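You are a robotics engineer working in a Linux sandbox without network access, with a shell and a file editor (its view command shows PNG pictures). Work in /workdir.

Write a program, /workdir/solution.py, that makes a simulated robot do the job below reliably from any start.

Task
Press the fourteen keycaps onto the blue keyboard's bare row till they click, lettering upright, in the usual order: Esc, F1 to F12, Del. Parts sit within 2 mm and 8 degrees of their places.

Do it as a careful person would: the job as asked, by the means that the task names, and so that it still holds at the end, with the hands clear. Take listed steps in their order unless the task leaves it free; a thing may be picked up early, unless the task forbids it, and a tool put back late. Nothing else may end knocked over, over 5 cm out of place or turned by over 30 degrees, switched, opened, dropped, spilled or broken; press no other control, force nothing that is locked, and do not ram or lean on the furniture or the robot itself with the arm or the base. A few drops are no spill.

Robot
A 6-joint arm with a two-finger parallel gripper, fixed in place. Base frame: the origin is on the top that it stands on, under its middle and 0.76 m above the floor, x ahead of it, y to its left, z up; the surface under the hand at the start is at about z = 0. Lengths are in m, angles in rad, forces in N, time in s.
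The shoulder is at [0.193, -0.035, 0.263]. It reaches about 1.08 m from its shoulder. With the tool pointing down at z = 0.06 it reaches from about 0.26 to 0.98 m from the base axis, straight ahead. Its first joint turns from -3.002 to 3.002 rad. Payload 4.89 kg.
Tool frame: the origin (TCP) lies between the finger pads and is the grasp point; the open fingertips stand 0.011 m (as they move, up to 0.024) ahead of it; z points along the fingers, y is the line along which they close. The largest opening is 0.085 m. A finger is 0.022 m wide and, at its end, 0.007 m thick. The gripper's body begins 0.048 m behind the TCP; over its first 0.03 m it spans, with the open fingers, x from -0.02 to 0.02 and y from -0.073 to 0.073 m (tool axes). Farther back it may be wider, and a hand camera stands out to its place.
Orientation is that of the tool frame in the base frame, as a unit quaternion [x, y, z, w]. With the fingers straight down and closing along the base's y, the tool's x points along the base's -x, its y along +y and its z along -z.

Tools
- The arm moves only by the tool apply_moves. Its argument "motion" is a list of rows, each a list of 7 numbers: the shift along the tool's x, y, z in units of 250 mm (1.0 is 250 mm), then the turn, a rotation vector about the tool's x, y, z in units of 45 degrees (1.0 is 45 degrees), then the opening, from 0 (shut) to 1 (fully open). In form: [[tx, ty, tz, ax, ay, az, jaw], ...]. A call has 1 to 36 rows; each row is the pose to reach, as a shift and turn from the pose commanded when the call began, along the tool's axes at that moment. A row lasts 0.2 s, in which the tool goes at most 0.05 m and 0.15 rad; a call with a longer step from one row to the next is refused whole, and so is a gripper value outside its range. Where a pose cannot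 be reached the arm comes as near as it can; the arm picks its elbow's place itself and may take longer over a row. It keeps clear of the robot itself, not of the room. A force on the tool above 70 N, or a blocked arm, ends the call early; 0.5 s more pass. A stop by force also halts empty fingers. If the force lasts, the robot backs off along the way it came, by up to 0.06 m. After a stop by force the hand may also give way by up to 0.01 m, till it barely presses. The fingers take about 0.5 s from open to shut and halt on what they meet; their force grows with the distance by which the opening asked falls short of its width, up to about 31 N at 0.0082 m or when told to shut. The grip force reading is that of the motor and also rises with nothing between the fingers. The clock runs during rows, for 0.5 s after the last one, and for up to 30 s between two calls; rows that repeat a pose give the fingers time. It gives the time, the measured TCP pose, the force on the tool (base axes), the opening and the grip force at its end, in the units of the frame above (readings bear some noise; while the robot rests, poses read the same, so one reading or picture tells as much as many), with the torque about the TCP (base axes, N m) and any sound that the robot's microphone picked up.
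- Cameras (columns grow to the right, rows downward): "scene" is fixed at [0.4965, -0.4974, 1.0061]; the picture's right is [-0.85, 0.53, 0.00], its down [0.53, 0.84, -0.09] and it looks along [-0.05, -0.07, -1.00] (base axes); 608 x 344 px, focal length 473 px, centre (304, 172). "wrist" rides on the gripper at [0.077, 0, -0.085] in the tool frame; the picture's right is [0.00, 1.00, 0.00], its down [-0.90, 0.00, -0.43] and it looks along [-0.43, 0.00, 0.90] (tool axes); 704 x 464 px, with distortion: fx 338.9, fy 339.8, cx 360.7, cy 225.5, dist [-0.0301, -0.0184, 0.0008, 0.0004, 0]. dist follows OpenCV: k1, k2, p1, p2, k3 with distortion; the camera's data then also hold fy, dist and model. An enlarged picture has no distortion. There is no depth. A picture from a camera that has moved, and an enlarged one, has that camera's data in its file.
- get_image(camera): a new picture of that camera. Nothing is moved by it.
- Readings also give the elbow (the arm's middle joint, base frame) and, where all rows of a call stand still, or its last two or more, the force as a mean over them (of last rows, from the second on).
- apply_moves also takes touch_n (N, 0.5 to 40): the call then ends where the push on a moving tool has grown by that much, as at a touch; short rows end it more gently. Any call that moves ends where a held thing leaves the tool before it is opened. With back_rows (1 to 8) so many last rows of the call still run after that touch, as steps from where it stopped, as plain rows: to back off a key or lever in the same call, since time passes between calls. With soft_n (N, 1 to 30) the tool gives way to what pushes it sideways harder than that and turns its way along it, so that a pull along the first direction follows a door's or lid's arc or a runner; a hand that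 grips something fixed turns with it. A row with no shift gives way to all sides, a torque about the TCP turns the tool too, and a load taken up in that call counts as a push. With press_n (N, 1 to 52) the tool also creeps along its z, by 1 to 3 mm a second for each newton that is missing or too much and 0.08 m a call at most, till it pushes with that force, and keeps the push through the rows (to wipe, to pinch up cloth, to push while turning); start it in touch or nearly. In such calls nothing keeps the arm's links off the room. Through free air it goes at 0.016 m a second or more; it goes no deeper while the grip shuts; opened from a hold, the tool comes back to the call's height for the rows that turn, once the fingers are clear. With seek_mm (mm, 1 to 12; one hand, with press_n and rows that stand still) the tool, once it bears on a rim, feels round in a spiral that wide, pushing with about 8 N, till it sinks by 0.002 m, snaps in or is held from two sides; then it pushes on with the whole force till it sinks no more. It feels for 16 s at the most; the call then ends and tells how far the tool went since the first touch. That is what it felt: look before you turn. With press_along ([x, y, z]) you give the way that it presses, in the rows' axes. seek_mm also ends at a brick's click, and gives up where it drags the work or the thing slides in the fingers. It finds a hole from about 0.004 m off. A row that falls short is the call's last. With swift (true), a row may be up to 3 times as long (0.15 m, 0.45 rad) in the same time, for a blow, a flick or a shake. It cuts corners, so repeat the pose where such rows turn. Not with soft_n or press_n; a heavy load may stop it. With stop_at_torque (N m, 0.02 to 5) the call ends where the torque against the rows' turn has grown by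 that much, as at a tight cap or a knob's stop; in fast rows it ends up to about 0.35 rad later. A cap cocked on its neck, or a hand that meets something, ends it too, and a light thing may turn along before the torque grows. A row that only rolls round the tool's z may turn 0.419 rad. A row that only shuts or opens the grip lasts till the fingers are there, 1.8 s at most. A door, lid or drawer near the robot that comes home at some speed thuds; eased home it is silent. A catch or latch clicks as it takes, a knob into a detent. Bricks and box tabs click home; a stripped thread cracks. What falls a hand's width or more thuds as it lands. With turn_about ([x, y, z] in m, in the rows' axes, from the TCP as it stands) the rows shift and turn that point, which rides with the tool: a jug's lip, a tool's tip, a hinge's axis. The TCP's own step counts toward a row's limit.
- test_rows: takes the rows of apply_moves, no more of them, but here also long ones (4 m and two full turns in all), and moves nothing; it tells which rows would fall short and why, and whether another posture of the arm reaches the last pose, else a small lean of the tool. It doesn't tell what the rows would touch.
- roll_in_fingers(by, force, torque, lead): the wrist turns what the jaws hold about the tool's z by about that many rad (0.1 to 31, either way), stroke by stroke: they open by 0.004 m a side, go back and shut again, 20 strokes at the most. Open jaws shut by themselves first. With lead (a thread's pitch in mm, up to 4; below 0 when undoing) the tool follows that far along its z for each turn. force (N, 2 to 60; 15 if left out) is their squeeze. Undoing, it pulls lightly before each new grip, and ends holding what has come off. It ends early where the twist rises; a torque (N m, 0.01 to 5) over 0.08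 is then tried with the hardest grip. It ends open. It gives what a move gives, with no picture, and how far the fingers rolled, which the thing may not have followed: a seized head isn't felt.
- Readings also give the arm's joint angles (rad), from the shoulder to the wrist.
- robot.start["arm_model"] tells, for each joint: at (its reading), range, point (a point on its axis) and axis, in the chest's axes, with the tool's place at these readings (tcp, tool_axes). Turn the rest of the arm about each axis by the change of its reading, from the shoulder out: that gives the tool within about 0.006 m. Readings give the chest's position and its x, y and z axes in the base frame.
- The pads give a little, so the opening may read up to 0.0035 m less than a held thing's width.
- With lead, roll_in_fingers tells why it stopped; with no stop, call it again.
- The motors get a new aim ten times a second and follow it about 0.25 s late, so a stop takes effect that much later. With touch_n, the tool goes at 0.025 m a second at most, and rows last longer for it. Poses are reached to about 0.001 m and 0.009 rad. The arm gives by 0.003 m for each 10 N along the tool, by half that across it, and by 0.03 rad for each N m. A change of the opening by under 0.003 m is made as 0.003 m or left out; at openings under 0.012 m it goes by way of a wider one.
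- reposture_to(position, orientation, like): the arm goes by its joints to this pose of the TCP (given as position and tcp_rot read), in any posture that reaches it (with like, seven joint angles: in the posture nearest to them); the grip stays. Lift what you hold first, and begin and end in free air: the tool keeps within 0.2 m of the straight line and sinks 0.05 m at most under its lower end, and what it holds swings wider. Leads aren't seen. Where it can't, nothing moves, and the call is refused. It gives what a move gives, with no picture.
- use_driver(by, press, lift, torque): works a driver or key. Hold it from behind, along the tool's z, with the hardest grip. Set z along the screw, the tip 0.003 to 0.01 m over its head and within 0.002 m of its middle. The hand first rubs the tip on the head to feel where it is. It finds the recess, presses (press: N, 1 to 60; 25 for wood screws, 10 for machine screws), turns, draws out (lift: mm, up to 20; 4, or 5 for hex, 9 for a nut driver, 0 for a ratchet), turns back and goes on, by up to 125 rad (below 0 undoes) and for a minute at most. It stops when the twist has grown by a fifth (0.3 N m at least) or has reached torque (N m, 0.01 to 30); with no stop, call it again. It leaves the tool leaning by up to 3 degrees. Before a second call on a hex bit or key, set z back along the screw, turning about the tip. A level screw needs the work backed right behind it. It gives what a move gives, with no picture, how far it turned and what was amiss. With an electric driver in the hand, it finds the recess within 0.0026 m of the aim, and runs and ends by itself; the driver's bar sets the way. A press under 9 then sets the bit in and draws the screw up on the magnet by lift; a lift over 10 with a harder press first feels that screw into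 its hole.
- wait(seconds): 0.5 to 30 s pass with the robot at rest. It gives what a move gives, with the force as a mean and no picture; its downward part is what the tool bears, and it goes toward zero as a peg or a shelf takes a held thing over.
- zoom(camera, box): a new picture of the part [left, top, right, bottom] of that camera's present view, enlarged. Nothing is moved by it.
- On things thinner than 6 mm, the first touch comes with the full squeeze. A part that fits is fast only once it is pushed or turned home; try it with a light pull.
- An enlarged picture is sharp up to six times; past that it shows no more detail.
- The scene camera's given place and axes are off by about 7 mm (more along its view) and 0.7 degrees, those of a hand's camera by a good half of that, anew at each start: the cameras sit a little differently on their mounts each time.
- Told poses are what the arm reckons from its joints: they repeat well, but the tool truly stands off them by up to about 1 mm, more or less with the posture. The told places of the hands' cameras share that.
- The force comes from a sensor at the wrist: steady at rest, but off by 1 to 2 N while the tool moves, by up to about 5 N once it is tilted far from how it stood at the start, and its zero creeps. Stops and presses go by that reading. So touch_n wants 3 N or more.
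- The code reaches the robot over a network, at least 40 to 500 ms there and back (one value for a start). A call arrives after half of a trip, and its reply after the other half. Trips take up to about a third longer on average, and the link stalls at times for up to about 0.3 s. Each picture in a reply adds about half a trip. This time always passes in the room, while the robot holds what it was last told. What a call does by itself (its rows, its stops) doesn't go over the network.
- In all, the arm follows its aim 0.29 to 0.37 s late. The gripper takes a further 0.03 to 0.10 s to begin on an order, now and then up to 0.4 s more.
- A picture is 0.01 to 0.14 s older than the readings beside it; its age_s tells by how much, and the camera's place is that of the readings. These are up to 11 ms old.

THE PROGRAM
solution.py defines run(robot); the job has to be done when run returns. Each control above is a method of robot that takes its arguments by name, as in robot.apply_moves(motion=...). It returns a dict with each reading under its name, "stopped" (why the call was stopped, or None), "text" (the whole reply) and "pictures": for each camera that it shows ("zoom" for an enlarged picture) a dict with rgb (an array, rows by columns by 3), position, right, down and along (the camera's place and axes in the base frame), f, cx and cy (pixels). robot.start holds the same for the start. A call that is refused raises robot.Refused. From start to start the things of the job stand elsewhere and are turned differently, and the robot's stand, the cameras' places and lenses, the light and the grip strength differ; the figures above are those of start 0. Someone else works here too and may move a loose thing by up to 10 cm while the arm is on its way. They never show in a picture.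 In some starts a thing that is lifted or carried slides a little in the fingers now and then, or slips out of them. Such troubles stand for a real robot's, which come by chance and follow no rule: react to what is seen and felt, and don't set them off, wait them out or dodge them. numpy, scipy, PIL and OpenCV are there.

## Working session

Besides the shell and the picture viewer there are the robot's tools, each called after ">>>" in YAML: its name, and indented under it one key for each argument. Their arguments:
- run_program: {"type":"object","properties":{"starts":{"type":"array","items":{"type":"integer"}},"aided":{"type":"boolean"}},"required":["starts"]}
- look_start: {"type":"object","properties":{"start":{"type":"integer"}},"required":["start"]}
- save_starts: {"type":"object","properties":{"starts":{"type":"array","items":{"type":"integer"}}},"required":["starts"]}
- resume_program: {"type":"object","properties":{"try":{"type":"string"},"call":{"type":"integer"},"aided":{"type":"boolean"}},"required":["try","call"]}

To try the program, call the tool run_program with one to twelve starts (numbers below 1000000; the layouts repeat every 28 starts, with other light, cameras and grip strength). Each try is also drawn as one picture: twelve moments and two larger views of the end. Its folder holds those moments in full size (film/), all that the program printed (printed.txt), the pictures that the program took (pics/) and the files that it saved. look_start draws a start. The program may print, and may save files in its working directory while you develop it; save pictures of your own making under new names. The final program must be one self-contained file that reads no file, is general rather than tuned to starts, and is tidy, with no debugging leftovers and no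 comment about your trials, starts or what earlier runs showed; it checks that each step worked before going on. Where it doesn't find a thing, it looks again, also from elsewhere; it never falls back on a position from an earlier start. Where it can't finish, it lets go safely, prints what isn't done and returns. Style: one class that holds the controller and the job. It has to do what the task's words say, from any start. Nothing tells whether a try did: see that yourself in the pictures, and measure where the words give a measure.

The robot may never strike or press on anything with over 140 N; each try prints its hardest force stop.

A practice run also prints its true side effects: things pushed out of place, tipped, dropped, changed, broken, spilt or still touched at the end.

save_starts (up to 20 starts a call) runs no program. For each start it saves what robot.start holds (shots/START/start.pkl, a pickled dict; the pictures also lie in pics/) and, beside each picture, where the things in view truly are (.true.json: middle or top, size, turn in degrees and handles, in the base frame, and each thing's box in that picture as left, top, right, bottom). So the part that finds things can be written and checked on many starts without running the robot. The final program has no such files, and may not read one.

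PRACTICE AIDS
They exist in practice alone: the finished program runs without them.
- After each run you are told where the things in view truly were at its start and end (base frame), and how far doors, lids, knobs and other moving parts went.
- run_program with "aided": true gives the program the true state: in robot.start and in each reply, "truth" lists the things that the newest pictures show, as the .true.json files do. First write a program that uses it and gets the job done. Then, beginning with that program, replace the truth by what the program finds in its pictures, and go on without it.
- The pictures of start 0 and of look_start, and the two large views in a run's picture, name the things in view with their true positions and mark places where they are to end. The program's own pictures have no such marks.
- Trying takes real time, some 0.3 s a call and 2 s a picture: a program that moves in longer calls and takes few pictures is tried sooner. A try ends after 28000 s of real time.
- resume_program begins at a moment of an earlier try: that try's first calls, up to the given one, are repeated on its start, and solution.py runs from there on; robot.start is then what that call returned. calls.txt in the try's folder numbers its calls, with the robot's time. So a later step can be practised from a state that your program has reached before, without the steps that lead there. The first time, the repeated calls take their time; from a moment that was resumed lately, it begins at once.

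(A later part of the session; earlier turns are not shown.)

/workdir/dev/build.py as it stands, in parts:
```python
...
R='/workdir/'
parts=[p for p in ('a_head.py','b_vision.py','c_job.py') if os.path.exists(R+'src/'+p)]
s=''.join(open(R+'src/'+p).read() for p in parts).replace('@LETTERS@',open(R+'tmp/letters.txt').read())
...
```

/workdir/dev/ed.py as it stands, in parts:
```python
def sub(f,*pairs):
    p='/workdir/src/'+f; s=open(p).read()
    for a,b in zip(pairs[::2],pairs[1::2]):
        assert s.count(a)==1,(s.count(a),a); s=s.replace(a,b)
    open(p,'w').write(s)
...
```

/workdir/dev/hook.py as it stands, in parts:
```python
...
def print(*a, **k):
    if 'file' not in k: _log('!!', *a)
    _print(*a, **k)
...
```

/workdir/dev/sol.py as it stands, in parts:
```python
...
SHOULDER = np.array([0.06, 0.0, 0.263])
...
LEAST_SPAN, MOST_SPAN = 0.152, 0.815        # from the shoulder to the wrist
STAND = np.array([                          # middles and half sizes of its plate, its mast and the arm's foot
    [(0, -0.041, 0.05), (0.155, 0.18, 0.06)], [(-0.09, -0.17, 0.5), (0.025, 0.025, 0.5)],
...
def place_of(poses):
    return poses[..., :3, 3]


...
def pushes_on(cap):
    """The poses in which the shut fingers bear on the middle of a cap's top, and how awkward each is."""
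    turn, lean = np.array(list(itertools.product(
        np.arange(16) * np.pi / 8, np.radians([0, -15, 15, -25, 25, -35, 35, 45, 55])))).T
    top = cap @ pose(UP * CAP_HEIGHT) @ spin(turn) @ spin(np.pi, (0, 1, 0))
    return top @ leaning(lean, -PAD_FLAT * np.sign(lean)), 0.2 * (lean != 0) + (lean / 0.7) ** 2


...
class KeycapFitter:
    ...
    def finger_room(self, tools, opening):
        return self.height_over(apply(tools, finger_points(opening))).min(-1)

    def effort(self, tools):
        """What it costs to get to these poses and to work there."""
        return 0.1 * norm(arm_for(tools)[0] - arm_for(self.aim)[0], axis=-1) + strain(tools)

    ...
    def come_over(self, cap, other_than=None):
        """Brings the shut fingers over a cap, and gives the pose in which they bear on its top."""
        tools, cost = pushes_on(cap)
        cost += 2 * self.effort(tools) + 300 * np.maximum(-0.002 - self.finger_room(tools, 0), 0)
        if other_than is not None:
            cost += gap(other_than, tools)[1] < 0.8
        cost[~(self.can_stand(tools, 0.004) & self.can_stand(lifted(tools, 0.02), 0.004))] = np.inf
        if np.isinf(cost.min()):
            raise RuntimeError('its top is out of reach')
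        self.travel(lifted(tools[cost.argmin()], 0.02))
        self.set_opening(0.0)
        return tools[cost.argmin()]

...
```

>>> run_program:
  starts: [330,1088,1096,1110,1065,1049,1054,242]

```text
start 330: the program ran to its end; ended at 885 s after 438 calls; force stops 0; side effects: none; picture: runs/057_start330/film.png
truly, at the start (base frame, m): blue keyboard middle [0.767, 0.34, -0.003], turned -142.0 degrees; keycap middle [0.511, 0.436, -0.01], turned 168.0 degrees; keycap middle [0.576, 0.526, -0.01], turned -48.0 degrees; keycap middle [0.617, 0.374, -0.014], turned 83.0 degrees; keycap middle [0.558, 0.649, -0.014], turned 54.0 degrees; keycap middle [0.531, 0.268, -0.014], turned -155.0 degrees; keycap middle [0.697, 0.598, -0.01], turned -88.0 degrees; keycap middle [0.618, 0.715, -0.014], turned 135.0 degrees; keycap middle [0.719, 0.678, -0.01], turned -126.0 degrees; keycap middle [0.485, 0.599, -0.014], turned -31.0 degrees; keycap middle [0.384, 0.494, -0.014], turned 42.0 degrees; keycap middle [0.753, 0.513, -0.014], turned -36.0 degrees; keycap middle [0.35, 0.471, -0.014], turned -28.0 degrees; keycap middle [0.732, 0.716, -0.01], turned 131.0 degrees; keycap middle [0.56, 0.317, -0.014], turned -106.0 degrees; drying tray middle [0.524, 0.463, -0.016], turned -134.0 degrees
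truly, at the end (base frame, m): blue keyboard middle [0.767, 0.34, -0.003], turned -142.0 degrees; keycap middle [0.913, 0.386, 0.01], turned -142.0 degrees; keycap middle [0.891, 0.368, 0.01], turned -142.0 degrees; keycap middle [0.876, 0.357, 0.01], turned -141.0 degrees; keycap middle [0.861, 0.345, 0.01], turned -142.0 degrees; keycap middle [0.846, 0.333, 0.01], turned -142.0 degrees; keycap middle [0.823, 0.315, 0.01], turned -143.0 degrees; keycap middle [0.808, 0.303, 0.01], turned -142.0 degrees; keycap middle [0.794, 0.292, 0.01], turned -142.0 degrees; keycap middle [0.779, 0.28, 0.01], turned -142.0 degrees; keycap middle [0.756, 0.262, 0.01], turned -142.0 degrees; keycap middle [0.741, 0.25, 0.01], turned -142.0 degrees; keycap middle [0.726, 0.239, 0.01], turned -142.0 degrees; keycap middle [0.711, 0.227, 0.01], turned -142.0 degrees; keycap middle [0.689, 0.209, 0.01], turned -143.0 degrees; drying tray middle [0.524, 0.463, -0.016], turned -134.0 degrees
All fourteen caps clicked into place.

start 1088: the program ran to its end; ended at 712 s after 435 calls; force stops 0; side effects: none; picture: runs/057_start1088/film.png
truly, at the start (base frame, m): blue keyboard middle [0.78, -0.205, -0.003], turned 180.0 degrees; keycap middle [0.644, 0.063, -0.014], turned -101.0 degrees; keycap middle [0.777, 0.045, -0.014], turned 90.0 degrees; keycap middle [0.898, -0.008, -0.01], turned 120.0 degrees; keycap middle [0.79, 0.083, -0.014], turned -84.0 degrees; keycap middle [0.546, 0.062, -0.014], turned 20.0 degrees; keycap middle [0.744, 0.001, -0.01], turned 110.0 degrees; keycap middle [0.736, -0.332, -0.014], turned 104.0 degrees; keycap middle [0.965, 0.061, -0.014], turned 26.0 degrees; keycap middle [0.857, 0.043, -0.014], turned 49.0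 degrees; keycap middle [0.962, -0.07, -0.01], turned 172.0 degrees; keycap middle [0.851, 0.087, -0.014], turned 165.0 degrees; keycap middle [0.629, -0.056, -0.01], turned -66.0 degrees; keycap middle [0.825, -0.061, -0.01], turned -115.0 degrees; keycap middle [0.705, 0.065, -0.014], turned 78.0 degrees; cracked phone middle [0.425, -0.238, 0.004], turned -96.0 degrees
truly, at the end (base frame, m): blue keyboard middle [0.78, -0.205, -0.003], turned -180.0 degrees; keycap middle [0.923, -0.259, 0.01], turned -180.0 degrees; keycap middle [0.894, -0.259, 0.01], turned -178.0 degrees; keycap middle [0.875, -0.259, 0.01], turned 178.0 degrees; keycap middle [0.856, -0.259, 0.01], turned 180.0 degrees; keycap middle [0.837, -0.259, 0.01], turned -180.0 degrees; keycap middle [0.809, -0.259, 0.01], turned -176.0 degrees; keycap middle [0.79, -0.259, 0.01], turned 179.0 degrees; keycap middle [0.771, -0.259, 0.01], turned 180.0 degrees; keycap middle [0.752, -0.259, 0.01], turned 180.0 degrees; keycap middle [0.723, -0.259, 0.01], turned -179.0 degrees; keycap middle [0.704, -0.259, 0.01], turned 180.0 degrees; keycap middle [0.685, -0.259, 0.01], turned -180.0 degrees; keycap middle [0.666, -0.259, 0.01], turned -178.0 degrees; keycap middle [0.637, -0.259, 0.01], turned 178.0 degrees; drying tray middle [0.902, -0.042, -0.016], turned -180.0 degrees
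All fourteen caps clicked into place.

start 1096: the program ran to its end; ended at 819 s after 450 calls; force stops 0; side effects: none; picture: runs/057_start1096/film.png
truly, at the start (base frame, m): blue keyboard middle [0.347, -0.023, 0.017], turned 90.0 degrees; keycap middle [0.484, 0.024, 0.01], turned -156.0 degrees; keycap middle [0.532, 0.024, 0.01], turned 174.0 degrees; keycap middle [0.536, -0.078, 0.01], turned 7.0 degrees; keycap middle [0.607, -0.156, 0.006], turned 101.0 degrees; keycap middle [0.602, 0.164, 0.006], turned -105.0 degrees; keycap middle [0.414, 0.191, 0.006], turned 65.0 degrees; keycap middle [0.612, -0.261, 0.006], turned 57.0 degrees; keycap middle [0.248, -0.216, 0.006], turned 16.0 degrees; keycap middle [0.523, 0.07, 0.01], turned -37.0 degrees; keycap middle [0.635, 0.016, 0.006], turned 53.0 degrees; keycap middle [0.561, -0.303, 0.006], turned -37.0 degrees; keycap middle [0.62, -0.075, 0.006], turned -49.0 degrees; keycap middle [0.422, -0.215, 0.006], turned 154.0 degrees; keycap middle [0.479, -0.063, 0.01], turned -150.0 degrees; drying tray middle [0.508, 0.092, 0.004], turned 90.0 degrees
truly, at the end (base frame, m): blue keyboard middle [0.347, -0.023, 0.017], turned 90.0 degrees; keycap middle [0.293, -0.166, 0.03], turned 88.0 degrees; keycap middle [0.293, -0.137, 0.03], turned 90.0 degrees; keycap middle [0.293, -0.118, 0.03], turned 90.0 degrees; keycap middle [0.293, -0.099, 0.03], turned 90.0 degrees; keycap middle [0.293, -0.08, 0.03], turned 90.0 degrees; keycap middle [0.293, -0.052, 0.03], turned 90.0 degrees; keycap middle [0.293, -0.033, 0.03], turned 90.0 degrees; keycap middle [0.293, -0.013, 0.03], turned 91.0 degrees; keycap middle [0.293, 0.006, 0.03], turned 89.0 degrees; keycap middle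 [0.293, 0.034, 0.03], turned 90.0 degrees; keycap middle [0.293, 0.053, 0.03], turned 90.0 degrees; keycap middle [0.293, 0.072, 0.03], turned 90.0 degrees; keycap middle [0.293, 0.091, 0.03], turned 90.0 degrees; keycap middle [0.293, 0.12, 0.03], turned 90.0 degrees; drying tray middle [0.508, -0.152, 0.004], turned 90.0 degrees
All fourteen caps clicked into place.

start 1110: the program ran to its end; ended at 827 s after 495 calls; force stops 0; side effects: none; picture: runs/057_start1110/film.png
truly, at the start (base frame, m): blue keyboard middle [0.335, -0.021, 0.017], turned 93.0 degrees; keycap middle [0.385, 0.19, 0.006], turned 115.0 degrees; keycap middle [0.524, -0.101, 0.01], turned 162.0 degrees; keycap middle [0.615, -0.248, 0.006], turned 43.0 degrees; keycap middle [0.576, -0.028, 0.006], turned 175.0 degrees; keycap middle [0.611, -0.063, 0.006], turned 53.0 degrees; keycap middle [0.554, 0.024, 0.01], turned 131.0 degrees; keycap middle [0.516, 0.022, 0.01], turned 85.0 degrees; keycap middle [0.525, 0.096, 0.01], turned -132.0 degrees; keycap middle [0.607, 0.182, 0.006], turned 178.0 degrees; keycap middle [0.316, -0.247, 0.006], turned 94.0 degrees; keycap middle [0.501, -0.314, 0.006], turned 167.0 degrees; keycap middle [0.603, 0.061, 0.006], turned 3.0 degrees; keycap middle [0.612, 0.125, 0.006], turned 30.0 degrees; keycap middle [0.606, -0.14, 0.006], turned -63.0 degrees; drying tray middle [0.508, 0.092, 0.004], turned 90.0 degrees
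truly, at the end (base frame, m): blue keyboard middle [0.335, -0.021, 0.017], turned 93.0 degrees; keycap middle [0.289, -0.166, 0.03], turned 93.0 degrees; keycap middle [0.287, -0.138, 0.03], turned 93.0 degrees; keycap middle [0.286, -0.119, 0.03], turned 93.0 degrees; keycap middle [0.285, -0.1, 0.03], turned 93.0 degrees; keycap middle [0.284, -0.081, 0.03], turned 93.0 degrees; keycap middle [0.282, -0.052, 0.03], turned 93.0 degrees; keycap middle [0.281, -0.033, 0.03], turned 93.0 degrees; keycap middle [0.28, -0.014, 0.03], turned 94.0 degrees; keycap middle [0.279, 0.005, 0.03], turned 93.0 degrees; keycap middle [0.277, 0.033, 0.03], turned 94.0 degrees; keycap middle [0.276, 0.052, 0.03], turned 93.0 degrees; keycap middle [0.275, 0.071, 0.03], turned 94.0 degrees; keycap middle [0.274, 0.09, 0.03], turned 94.0 degrees; keycap middle [0.272, 0.119, 0.03], turned 93.0 degrees; drying tray middle [0.508, 0.092, 0.004], turned 90.0 degrees
truly, parts that move: warming plate dial turns from -90 (shut) to 90 (open) degrees: -90 at the start, -90 to -90 on the way, -90 at the end
All fourteen caps clicked into place.

start 1065: the program ran to its end; ended at 816 s after 492 calls; force stops 0; side effects: none; picture: runs/057_start1065/film.png
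truly, at the start (base frame, m): blue keyboard middle [0.802, -0.324, -0.003], turned -14.0 degrees; keycap middle [0.893, -0.027, -0.01], turned -101.0 degrees; keycap middle [0.933, -0.124, -0.011], turned -108.0 degrees; keycap middle [0.949, -0.021, -0.01], turned -3.0 degrees; keycap middle [0.99, 0.063, -0.014], turned 91.0 degrees; keycap middle [0.641, -0.029, -0.01], turned -105.0 degrees; keycap middle [0.633, 0.082, -0.014], turned 107.0 degrees; keycap middle [1.026, -0.167, -0.014], turned -108.0 degrees; keycap middle [0.852, -0.063, -0.01], turned 95.0 degrees; keycap middle [0.729, 0.079, -0.014], turned -154.0 degrees; keycap middle [0.586, 0.071, -0.014], turned 173.0 degrees; keycap middle [0.961, -0.185, -0.014], turned -129.0 degrees; keycap middle [0.619, -0.149, -0.014], turned 59.0 degrees; keycap middle [0.985, -0.003, -0.01], turned -95.0 degrees; keycap middle [0.762, 0.029, -0.01], turned 18.0 degrees; warming plate middle [0.41, -0.42, 0.025], turned 180.0 degrees
truly, at the end (base frame, m): blue keyboard middle [0.802, -0.324, -0.003], turned -14.0 degrees; keycap middle [0.676, -0.238, 0.01], turned -16.0 degrees; keycap middle [0.704, -0.244, 0.01], turned -14.0 degrees; keycap middle [0.723, -0.249, 0.01], turned -17.0 degrees; keycap middle [0.741, -0.253, 0.01], turned -14.0 degrees; keycap middle [0.76, -0.258, 0.01], turned -14.0 degrees; keycap middle [0.787, -0.265, 0.01], turned -14.0 degrees; keycap middle [0.806, -0.269, 0.01], turned -14.0 degrees; keycap middle [0.824, -0.274, 0.01], turned -14.0 degrees; keycap middle [0.843, -0.278, 0.01], turned -14.0 degrees; keycap middle [0.871, -0.285, 0.01], turned -14.0 degrees; keycap middle [0.889, -0.29, 0.01], turned -14.0 degrees; keycap middle [0.908, -0.294, 0.01], turned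 -14.0 degrees; keycap middle [0.926, -0.299, 0.01], turned -14.0 degrees; keycap middle [0.954, -0.305, 0.01], turned -14.0 degrees; drying tray middle [0.918, -0.048, -0.016], turned 179.0 degrees
All fourteen caps clicked into place.

start 1049: the program ran to its end; ended at 730 s after 458 calls; force stops 1, the hardest at 99 N; side effects: none; picture: runs/057_start1049/film.png
truly, at the start (base frame, m): blue keyboard middle [0.329, -0.072, 0.017], turned 91.0 degrees; keycap middle [0.605, 0.177, 0.006], turned 167.0 degrees; keycap middle [0.508, 0.051, 0.01], turned 127.0 degrees; keycap middle [0.534, -0.182, 0.01], turned 177.0 degrees; keycap middle [0.609, -0.014, 0.006], turned -41.0 degrees; keycap middle [0.612, 0.094, 0.006], turned 85.0 degrees; keycap middle [0.502, -0.033, 0.006], turned 166.0 degrees; keycap middle [0.616, -0.115, 0.006], turned -146.0 degrees; keycap middle [0.319, -0.303, 0.006], turned -113.0 degrees; keycap middle [0.548, -0.078, 0.01], turned -73.0 degrees; keycap middle [0.612, -0.073, 0.006], turned 81.0 degrees; keycap middle [0.614, -0.188, 0.006], turned 71.0 degrees; keycap middle [0.352, 0.138, 0.006], turned -75.0 degrees; keycap middle [0.361, -0.276, 0.006], turned -19.0 degrees; keycap middle [0.474, 0.21, 0.006], turned 173.0 degrees; drying tray middle [0.508, 0.092, 0.004], turned 90.0 degrees
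truly, at the end (base frame, m): blue keyboard middle [0.329, -0.072, 0.017], turned 91.0 degrees; keycap middle [0.278, -0.216, 0.03], turned 91.0 degrees; keycap middle [0.278, -0.188, 0.03], turned 93.0 degrees; keycap middle [0.277, -0.169, 0.03], turned 93.0 degrees; keycap middle [0.277, -0.15, 0.03], turned 91.0 degrees; keycap middle [0.276, -0.131, 0.03], turned 91.0 degrees; keycap middle [0.276, -0.102, 0.03], turned 91.0 degrees; keycap middle [0.275, -0.083, 0.03], turned 91.0 degrees; keycap middle [0.275, -0.064, 0.03], turned 91.0 degrees; keycap middle [0.274, -0.045, 0.03], turned 91.0 degrees; keycap middle [0.273, -0.017, 0.03], turned 91.0 degrees; keycap middle [0.273, 0.003, 0.03], turned 92.0 degrees; keycap middle [0.273, 0.022, 0.03], turned 91.0 degrees; keycap middle [0.272, 0.041, 0.03], turned 91.0 degrees; keycap middle [0.271, 0.069, 0.03], turned 91.0 degrees; drying tray middle [0.508, -0.152, 0.004], turned 90.0 degrees
All fourteen caps clicked into place.

start 1054: the program ran to its end; ended at 968 s after 507 calls; force stops 0; side effects: none; picture: runs/057_start1054/film.png
truly, at the start (base frame, m): blue keyboard middle [0.335, -0.021, 0.017], turned 93.0 degrees; keycap middle [0.385, 0.19, 0.006], turned 115.0 degrees; keycap middle [0.524, -0.101, 0.01], turned 162.0 degrees; keycap middle [0.615, -0.248, 0.006], turned 43.0 degrees; keycap middle [0.576, -0.028, 0.006], turned 175.0 degrees; keycap middle [0.611, -0.063, 0.006], turned 53.0 degrees; keycap middle [0.554, 0.024, 0.01], turned 131.0 degrees; keycap middle [0.516, 0.022, 0.01], turned 85.0 degrees; keycap middle [0.525, 0.096, 0.01], turned -132.0 degrees; keycap middle [0.607, 0.182, 0.006], turned 178.0 degrees; keycap middle [0.316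, -0.247, 0.006], turned 94.0 degrees; keycap middle [0.501, -0.314, 0.006], turned 167.0 degrees; keycap middle [0.603, 0.061, 0.006], turned 3.0 degrees; keycap middle [0.612, 0.125, 0.006], turned 30.0 degrees; keycap middle [0.606, -0.14, 0.006], turned -63.0 degrees; drying tray middle [0.508, 0.092, 0.004], turned 90.0 degrees
truly, at the end (base frame, m): blue keyboard middle [0.335, -0.021, 0.017], turned 93.0 degrees; keycap middle [0.289, -0.166, 0.03], turned 93.0 degrees; keycap middle [0.287, -0.138, 0.03], turned 89.0 degrees; keycap middle [0.286, -0.119, 0.03], turned 93.0 degrees; keycap middle [0.285, -0.1, 0.03], turned 93.0 degrees; keycap middle [0.284, -0.081, 0.03], turned 93.0 degrees; keycap middle [0.282, -0.052, 0.03], turned 93.0 degrees; keycap middle [0.281, -0.033, 0.03], turned 93.0 degrees; keycap middle [0.28, -0.014, 0.03], turned 93.0 degrees; keycap middle [0.279, 0.005, 0.03], turned 93.0 degrees; keycap middle [0.277, 0.033, 0.03], turned 94.0 degrees; keycap middle [0.276, 0.052, 0.03], turned 94.0 degrees; keycap middle [0.275, 0.071, 0.03], turned 94.0 degrees; keycap middle [0.274, 0.09, 0.03], turned 94.0 degrees; keycap middle [0.272, 0.119, 0.03], turned 94.0 degrees; drying tray middle [0.508, 0.092, 0.004], turned 90.0 degrees
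All fourteen caps clicked into place.

start 242: the program ran to its end; ended at 856 s after 498 calls; force stops 1, the hardest at 70 N; side effects: none; picture: runs/057_start242/film.png
truly, at the start (base frame, m): blue keyboard middle [0.334, -0.021, 0.017], turned 93.0 degrees; keycap middle [0.384, 0.19, 0.006], turned 115.0 degrees; keycap middle [0.523, -0.101, 0.01], turned 162.0 degrees; keycap middle [0.614, -0.248, 0.006], turned 43.0 degrees; keycap middle [0.576, -0.028, 0.006], turned 175.0 degrees; keycap middle [0.611, -0.063, 0.006], turned 53.0 degrees; keycap middle [0.553, 0.024, 0.01], turned 131.0 degrees; keycap middle [0.515, 0.022, 0.01], turned 85.0 degrees; keycap middle [0.524, 0.096, 0.01], turned -132.0 degrees; keycap middle [0.607, 0.182, 0.006], turned 178.0 degrees; keycap middle [0.315, -0.247, 0.006], turned 94.0 degrees; keycap middle [0.5, -0.314, 0.006], turned 167.0 degrees; keycap middle [0.602, 0.061, 0.006], turned 3.0 degrees; keycap middle [0.611, 0.125, 0.006], turned 30.0 degrees; keycap middle [0.605, -0.14, 0.006], turned -63.0 degrees; drying tray middle [0.507, 0.092, 0.004], turned 90.0 degrees
truly, at the end (base frame, m): blue keyboard middle [0.334, -0.021, 0.017], turned 93.0 degrees; keycap middle [0.288, -0.167, 0.03], turned 91.0 degrees; keycap middle [0.287, -0.138, 0.03], turned 93.0 degrees; keycap middle [0.285, -0.119, 0.03], turned 93.0 degrees; keycap middle [0.284, -0.1, 0.03], turned 93.0 degrees; keycap middle [0.283, -0.081, 0.03], turned 93.0 degrees; keycap middle [0.282, -0.052, 0.03], turned 93.0 degrees; keycap middle [0.28, -0.033, 0.03], turned 93.0 degrees; keycap middle [0.279, -0.014, 0.03], turned 93.0 degrees; keycap middle [0.278, 0.005, 0.03], turned 93.0 degrees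; keycap middle [0.276, 0.033, 0.03], turned 94.0 degrees; keycap middle [0.275, 0.052, 0.03], turned 94.0 degrees; keycap middle [0.274, 0.071, 0.03], turned 94.0 degrees; keycap middle [0.273, 0.09, 0.03], turned 93.0 degrees; keycap middle [0.271, 0.119, 0.03], turned 94.0 degrees; drying tray middle [0.507, 0.092, 0.004], turned 90.0 degrees
All fourteen caps clicked into place.
```

```bash
cd /workdir; cp solution.py dev/final_v2.py; for d in runs/057_start1049 runs/057_start242; do echo $d; grep -v -E "^[0-9]+ [0-9.]+ s (apply_moves|get_image|zoom)$" $d/calls.txt | head -5 | cut -c1-250; cat $d/printed.txt; ls $d; done; cat dev/t35.py; grep -l "above 70\|too high\|exceed" runs/0[34]*/log.txt | head; grep -h -o "stopped in row [0-9]*: .\{50\}" runs/0[34]*/log.txt | sed 's/row [0-9]*//' | sort | uniq -c
```

```text
runs/057_start1049
All fourteen caps clicked into place.
calls.txt
film
film.png
pics
printed.txt
solution.py
runs/057_start242
All fourteen caps clicked into place.
calls.txt
film
film.png
pics
printed.txt
solution.py
import re,glob,numpy as np
for d in sorted(glob.glob('/workdir/runs/'+__import__('sys').argv[1]+'_*')):
    L=[l for l in open(d+'/log.txt') if l.startswith('#') and ' F [' in l]; out=[]
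    F=lambda l:eval(re.search(r' F (\[.*?\])',l).group(1)); z=lambda l:float(re.search(r'\[(.*?)\]',l).group(1).split()[2])
    for i,l in enumerate(L):
        if 'snap' in l: out.append(f"{F(L[i-1])[2]:.0f}>{F(l)[2]:.0f}"+('!' if 'limit' in l else ''))
    print(d[-8:],' '.join(out))
    938 stopped in : the force on the tool changed by as much as was as
      2 stopped in : the force on the tool passed its limit at 70 N (th
      1 stopped in : the force on the tool passed its limit at 84 N (th
      1 stopped in : the force on the tool passed its limit at 93 N (th
      1 stopped in : the force on the tool passed its limit at 94 N (th
      1 stopped in : the force on the tool passed its limit at 98 N (th
```

```bash
cd /workdir; grep -n -B4 -A1 "passed its limit" runs/0[34]*/log.txt | cut -c1-330 | sed 's#runs/##; s#/log.txt##' | head -60; grep -h "passed its limit" runs/0[34]*/log.txt | head -2
```

```text
035_start237-114-#79 t125 press/push/feel_down 9 [ 278.4 -216.4   60.9] F [0.0, -0.5, 0.5] w 0.0 27.4  stopped in row 9: the force on the tool changed by as much as was asked; the commanded pose now lies on the ro
035_start237-115-  touch push True False [ 0.7  -0.14  1.73] lean 0
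035_start237-116-#80 t126 fit/press/push 2 [ 278.4 -216.5   60.8] F [-0.2, -0.3, 2.7] w 0.0 23.8  
035_start237-117-#81 t127 fit/press/push 2 [ 278.1 -216.3   60.5] F [0.3, -0.2, 8.1] w 0.0 24.4  
035_start237:118:#82 t128 fit/press/push 2 [ 278.3 -217.1   60.1] F [0.5, -0.6, 1.0] w 0.0 27.8 snap stopped in row 1: the force on the tool passed its limit at 70 N (the readings are from after the stop); the c
035_start237-119-#83 t129 fit/press/rise 3 [ 278.2 -216.6   84.2] F [0.1, 0.3, -0.3] w 0.0 28.0  
--
035_start237-201-#143 t216 fit/press/push 2 [ 276.3 -167.9   60.7] F [-1.6, -0.6, 43.3] w 0.0 23.5  
035_start237-202-#144 t217 fit/press/push 2 [ 275.9 -167.9   60.6] F [2.2, -0.6, 46.4] w 0.0 23.4  
035_start237-203-#145 t218 fit/press/push 2 [ 276.  -168.1   60.6] F [-0.9, 0.7, 54.2] w 0.0 24.6  
035_start237-204-#146 t220 fit/press/push 2 [ 276.2 -168.1   60.6] F [-1.2, -0.2, 47.3] w 0.0 24.2  
035_start237:205:#147 t221 fit/press/push 2 [ 276.5 -167.    61. ] F [-1.4, 1.4, 6.6] w 0.0 24.1 snap stopped in row 2: the force on the tool passed its limit at 98 N (the readings are from after the stop); the c
035_start237-206-#148 t222 fit/press/rise 3 [ 276.4 -167.1   85. ] F [-0.5, -0.2, -0.5] w 0.0 26.9  
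--
036_start125-99-#67 t102 press/come_over/set_opening 3 [ 278.  -215.9   80.3] F [0.08, -0.4, 0.12] w 0.0 27.7  
036_start125-100-#68 t105 press/push/feel_down 9 [ 278.1 -216.7   60.8] F [0.2, -0.4, 0.3] w 0.0 24.8  stopped in row 8: the force on the tool changed by as much as was asked; the commanded pose now lies on the ro
036_start125-101-  touch push True False [-0.12 -0.24  3.01] lean 0
036_start125-102-#69 t106 fit/press/push 2 [ 278.2 -216.8   60.8] F [-0.5, 0.0, 3.1] w 0.0 24.7  
036_start125:103:#70 t108 fit/press/push 2 [ 278.2 -216.2   59.9] F [-0.5, -1.6, 0.9] w 0.0 28.5 snap stopped in row 2: the force on the tool passed its limit at 70 N (the readings are from after the stop); the c
036_start125-104-#71 t110 fit/press/rise 3 [ 278.2 -216.3   84.4] F [0.2, -0.3, -1.0] w 0.0 27.9  
--
036_start181-111-#78 t119 press/push/feel_down 9 [ 278.8 -217.4   61.1] F [-0.1, 0.1, 0.6] w 0.0 22.3  stopped in row 9: the force on the tool changed by as much as was asked; the commanded pose now lies on the ro
036_start181-112-  touch push True False [ 0.54 -0.16  2.25] lean 0
036_start181-113-#79 t120 fit/press/push 2 [ 278.8 -217.4   61. ] F [-0.2, 0.9, 2.8] w 0.0 22.8  
036_start181-114-#80 t121 fit/press/push 2 [ 278.6 -217.2   60.8] F [0.3, -1.1, 3.9] w 0.0 23.1  
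036_start181:115:#81 t122 fit/press/push 2 [ 278.7 -216.8   61. ] F [-1.2, 1.0, 1.4] w 0.0 24.2 snap stopped in row 2: the force on the tool passed its limit at 94 N (the readings are from after the stop); the c
036_start181-116-#82 t124 fit/press/rise 3 [ 278.9 -216.8   84.4] F [0.1, -0.2, 0.3] w 0.0 23.3  
--
041_start181-267-#185 t305 fit/press/push 7 [ 276.  -149.    61.2] F [-0.8, -0.5, 37.5] w 0.0 23.1  
041_start181-268-#186 t307 fit/press/push 5 [ 275.9 -148.9   61.2] F [-0.2, -1.9, 40.3] w 0.0 22.9  
041_start181-269-#187 t309 fit/press/push 7 [ 275.8 -149.    61.1] F [-0.5, -0.6, 48.1] w 0.0 22.5  
041_start181-270-#188 t310 fit/press/push 3 [ 275.9 -149.2   61.1] F [-1.2, 0.9, 48.8] w 0.0 23.1  
041_start181:271:#189 t312 fit/press/push 4 [ 276.1 -148.8   61.4] F [-1.5, 1.8, 5.7] w 0.0 22.6 snap stopped in row 4: the force on the tool passed its limit at 84 N (the readings are from after the stop); the c
041_start181-272-#190 t313 fit/press/rise 3 [ 276.  -148.3   85. ] F [-0.5, 0.2, -0.7] w 0.0 26.6  
--
041_start237-219-#154 t250 fit/press/push 7 [ 276.4 -167.7   60.9] F [-0.1, -3.2, 33.0] w 0.0 23.9  
041_start237-220-#155 t253 fit/press/push 8 [ 276.  -167.8   60.8] F [1.6, -0.3, 44.0] w 0.0 24.2  
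041_start237-221-#156 t254 fit/press/push 5 [ 276.  -167.9   60.8] F [2.1, 0.6, 47.6] w 0.0 23.8  
041_start237-222-#157 t256 fit/press/push 3 [ 276.  -168.    60.7] F [1.6, 1.0, 51.2] w 0.0 24.6  
041_start237:223:#158 t257 fit/press/push 5 [ 276.  -167.4   61.4] F [0.8, 0.3, 3.1] w 0.0 24.1 snap stopped in row 3: the force on the tool passed its limit at 93 N (the readings are from after the stop); the c
041_start237-224-#159 t258 fit/press/rise 3 [ 276.1 -167.    85. ] F [0.1, -0.2, -0.3] w 0.0 25.5  
#82 t128 fit/press/push 2 [ 278.3 -217.1   60.1] F [0.5, -0.6, 1.0] w 0.0 27.8 snap stopped in row 1: the force on the tool passed its limit at 70 N (the readings are from after the stop); the c
#147 t221 fit/press/push 2 [ 276.5 -167.    61. ] F [-1.4, 1.4, 6.6] w 0.0 24.1 snap stopped in row 2: the force on the tool passed its limit at 98 N (the readings are from after the stop); the c
```

```bash
cd /workdir; sed -n 1,64p dev/hook.py | cut -c1-260; python3 dev/t35.py 041; python3 dev/t35.py 042
```

```text
# ---- development hook (not part of the final program)
import pickle, time as _t, sys as _sys, traceback as _tb, functools as _ft
np.set_printoptions(precision=2, suppress=True, linewidth=200)
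_LOG = open('log.txt', 'w')
def _log(*a): print(*a, file=_LOG, flush=True)
class _Proxy:
    def __init__(s, r):
        s._r = r; s.start = r.start
        if 'position' not in s.start or not s.start.get('pictures') or 'wrist' not in s.start['pictures']: s.start = {**r.wait(seconds=0.5), 'pictures': r.get_image(camera='wrist')['pictures']}
        s.Refused = r.Refused; s.n = 0; s.truth = r.start.get('truth'); s.t = 0; s.job = None
        if s.truth: pickle.dump(s.truth, open('truth.pkl', 'wb'))
    def __getattr__(s, name):
        def call(**k):
            rep = getattr(s._r, name)(**k); s.n += 1
            who = [f.name for f in _tb.extract_stack()[:-1] if f.name not in ('wrap', 'run', '<module>', 'move', 'call')][-3:]
            if rep.get('truth') is not None: s.truth = rep['truth']
            if rep.get('pictures'):
                p = list(rep['pictures'].values())[0]; j = s.job
                pickle.dump(dict(pic={**p, 'rgb': cv2.imencode('.png', np.asarray(p['rgb']))[1]}, truth=rep.get('truth'), who=who, mount=j.mount, tones=j.tones, row=j.row, tool=j.tool, held=j.held, bounds=j.bounds, desk=j.desk), open(f'v{s.n:04d}_{name[:4]}.pk
                _log(f'#{s.n}', name, '/'.join(who))
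            else:
                s.t = rep.get('time', s.t)
                _log(f'#{s.n} t{s.t:.0f}', '/'.join(who), len(k.get('motion', [])), np.array(rep['position']) * 1e3, 'F', rep.get('mean force', rep['force']), 'w', rep['grip_width'], rep['grip_force'], rep.get('heard') or '', (rep['stopped'] or '')[:110])
            return rep
        return call
def _mm(T): return f'{place_of(T)*1e3} {np.degrees(turn_of(T))}'
def _true_caps(j): return [(t, pose([*t['centre'][:2], t['foot_top_z'][0]]) @ spin(np.radians(t['yaw']))) for t in (j.robot.truth or []) if t['name'] == 'keycap']
def _err(j, T):
    c = _true_caps(j)
    if not c: return ''
    t, P = min(c, key=lambda x: gap(x[1], T)[0])
    return f"ERR {(place_of(T)-place_of(P))*1e3} {np.degrees(turn_of(inv(P)@T))} tilt {t['tilt']}"
def _after(name):
    def deco(f):
        old = getattr(KeycapFitter, name)
        def wrap(s, *a, **k):
            r = old(s, *a, **k); f(s, r, *a, **k); return r
        setattr(KeycapFitter, name, wrap)
    return deco
@_after('read')
def _(s, r, view, place, *a, **k): _log('  read', place * 1e3, r and f'{(LABELS+['TUMBLED'])[r.number]} {r.score:.3f} {_mm(r.pose)} {_err(s, r.pose)}')
@_after('check_hold')
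def _(s, r, *a, **k):
    g = _G[0]; _log('  held', (LABELS+['TUMBLED'])[s.carried], f'{_last[0].score:.3f}', 'vs plan', _mm(inv(g.held) @ s.held), 'tip', round(tip_height(s.held) * 1e3, 1), _err(s, s.tool @ s.held), '' if s.hold_width else 'UNFIT')
_G = [None]; _last = [None]; _rc = read_cap
def read_cap(*a, **k): _last[0] = _rc(*a, **k); return _last[0]
@_after('choose_grip')
def _(s, g, n, *a, **k):
    _G[0] = g; _log('  grip', (LABELS+['TUMBLED'])[n], 'lean', round(np.degrees(np.arcsin(g.tool[2, 0]))), 'open', round(g.opening * 1e3), 'direct', s.seating(n, g.held[None])[1], 'room', round(float(s.finger_room(g.tool, g.opening)) * 1e3, 1), 'q', arm_for(g.
_ls = KeycapFitter.locate_seat
def _locate(s, n, view):
    old = s.row; r = _ls(s, n, view); _log('  seat', LABELS[n], _mm(inv(old) @ s.row) if r else None); return r
KeycapFitter.locate_seat = _locate
@_after('feel_down')
def _(s, r, goal, *a, **k): _log('  touch', _tb.extract_stack()[-3].name, r, s.clicked, (place_of(s.tool) - place_of(goal)) * 1e3, 'lean', round(np.degrees(np.arccos(-goal[2, 2].clip(-1, 1)))))
@_after('on_switch')
def _(s, r, n, *a, **k): _log('  sits', LABELS[n], r, f'{_last[0].score:.3f}', _mm(inv(s.seat(n)) @ s.loose[n]))
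@_after('fit_row')
def _(s, r, sg, **k):
    kb = [t for t in (s.robot.truth or []) if 'keyboard' in t['name']]
    e = kb and _mm(inv(pose([*kb[0]['centre'][:2], kb[0]['foot_top_z'][0] + ROW_HEIGHT]) @ spin(np.radians(kb[0]['yaw'])) @ pose((0, .053, 0))) @ s.row)
    _log('  row', [len(x[1]) for x in sg], 'mount', _mm(s.mount), 'level', round(s.level * 1e3, 1), 'ERR', e)
@_after('survey')
def _(s, r, w, *a, **k):
start125 0>0 24>31 14>16 25>28 20>21 21>28 14>20 15>20 20>28 13>20 18>26 15>17 18>24 13>18
start181 -0>-1 29>36 27>30 49>6! 13>16 30>37 26>32 26>33 8>14 7>14 14>19 8>15 18>26 15>22
start237 10>10 39>46 51>3! 31>38 35>39 29>36 40>43 7>15 8>14 18>28 34>38 9>15 13>20 9>14
start265 3>2 0>-3 31>33 38>42 14>21 19>27 15>19 7>16 10>13 8>16 30>30 25>32 12>19 6>13
_start88 32>39 27>29 28>35 12>18 12>17 39>40 19>27 14>19 10>18 8>15 14>19 32>43 14>18 20>24
start158 23>30 13>20 32>32 13>19 10>12 14>23 8>15 19>23 9>12 10>11 14>19 7>13 12>19 34>34
start181 5>1 -0>-7 33>40 38>36 22>21 42>36 26>28 17>26 9>11 22>26 14>20 9>15 30>33 18>28
start237 39>38 40>42 35>42 29>33 33>35 6>15 12>19 23>26 27>33 9>16 14>21 10>16
_start97 10>11 27>28 30>37 14>19 35>34 18>23 18>25 18>27 8>16 17>25 15>20 8>14 18>27 10>14
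```

```bash
cd /workdir; cat > dev/t43.py <<'E'
import re,glob,sys,numpy as np,collections
T=collections.defaultdict(list)
for d in sorted(glob.glob('/workdir/runs/*/log.txt')):
    n=int(d.split('/')[3][:3])
    if not int(sys.argv[1])<=n<=int(sys.argv[2]): continue
    lean=None; prev=0
    for l in open(d):
        m=re.match(r'\s+touch push .* lean (\d+)',l)
        if m: lean=int(m.group(1)); prev=0
        if l.startswith('#') and 'press/push' in l and ' F [' in l:
            p=np.array(re.search(r'\[(.*?)\]',l).group(1).split(),float); F=eval(re.search(r' F (\[.*?\])',l).group(1))
            if 'snap' in l and lean is not None and 'feel_down' not in l:
                r=np.hypot(p[0]-60,p[1]); T[('near' if r<340 else 'mid' if r<650 else 'far',lean)].append((prev,'limit' in l))
            prev=F[2]
for k in sorted(T):
    a=np.array(T[k]); print(k,len(a),'load before: median %.0f max %.0f'%(np.median(a[:,0]),a[:,0].max()),'over 40:',int((a[:,0]>40).sum()),'stops',int(a[:,1].sum()))
E
python3 dev/t43.py 30 44
```

```text
('far', 0) 88 load before: median 16 max 25 over 40: 0 stops 0
('far', 15) 8 load before: median 11 max 23 over 40: 0 stops 0
('far', 25) 3 load before: median 21 max 22 over 40: 0 stops 0
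('far', 35) 1 load before: median 16 max 16 over 40: 0 stops 0
('mid', 0) 26 load before: median 16 max 24 over 40: 0 stops 0
('near', 0) 10 load before: median 4 max 10 over 40: 0 stops 3
('near', 15) 92 load before: median 29 max 51 over 40: 8 stops 3
('near', 25) 157 load before: median 14 max 42 over 40: 2 stops 0
```

```bash
cd /workdir/dev; cat > e5.py <<'E'
from ed import *
sub('c_job.py','''        """Brings the shut fingers over a cap, and gives the pose in which they bear on its top."""
        tools, cost = pushes_on(cap)
        cost += 2 * self.effort(tools) + 300 * np.maximum(-0.002 - self.finger_room(tools, 0), 0)
''','''        """Brings the shut fingers over a cap, and gives the pose in which they bear on its top.
        Close to its base the arm is stiff, so there the hand rather leans well over."""
        tools, cost = pushes_on(cap)
        cost += 2 * self.effort(tools) + 300 * np.maximum(-0.002 - self.finger_room(tools, 0), 0)
        if norm((place_of(cap) - SHOULDER)[:2]) < CLOSE_IN:
            cost += 0.8 * (tools[:, 2, 2] < -np.cos(0.35))
''')
sub('a_head.py','''STAND = np.array([  ''','''CLOSE_IN = 0.34                             # within this of its first axis the arm works folded up
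STAND = np.array([  ''')
E
python3 e5.py; python3 build.py hook.py; grep -n "CLOSE_IN" sol.py
```

```text
74:CLOSE_IN = 0.34                             # within this of its first axis the arm works folded up
1190:        if norm((place_of(cap) - SHOULDER)[:2]) < CLOSE_IN:
```

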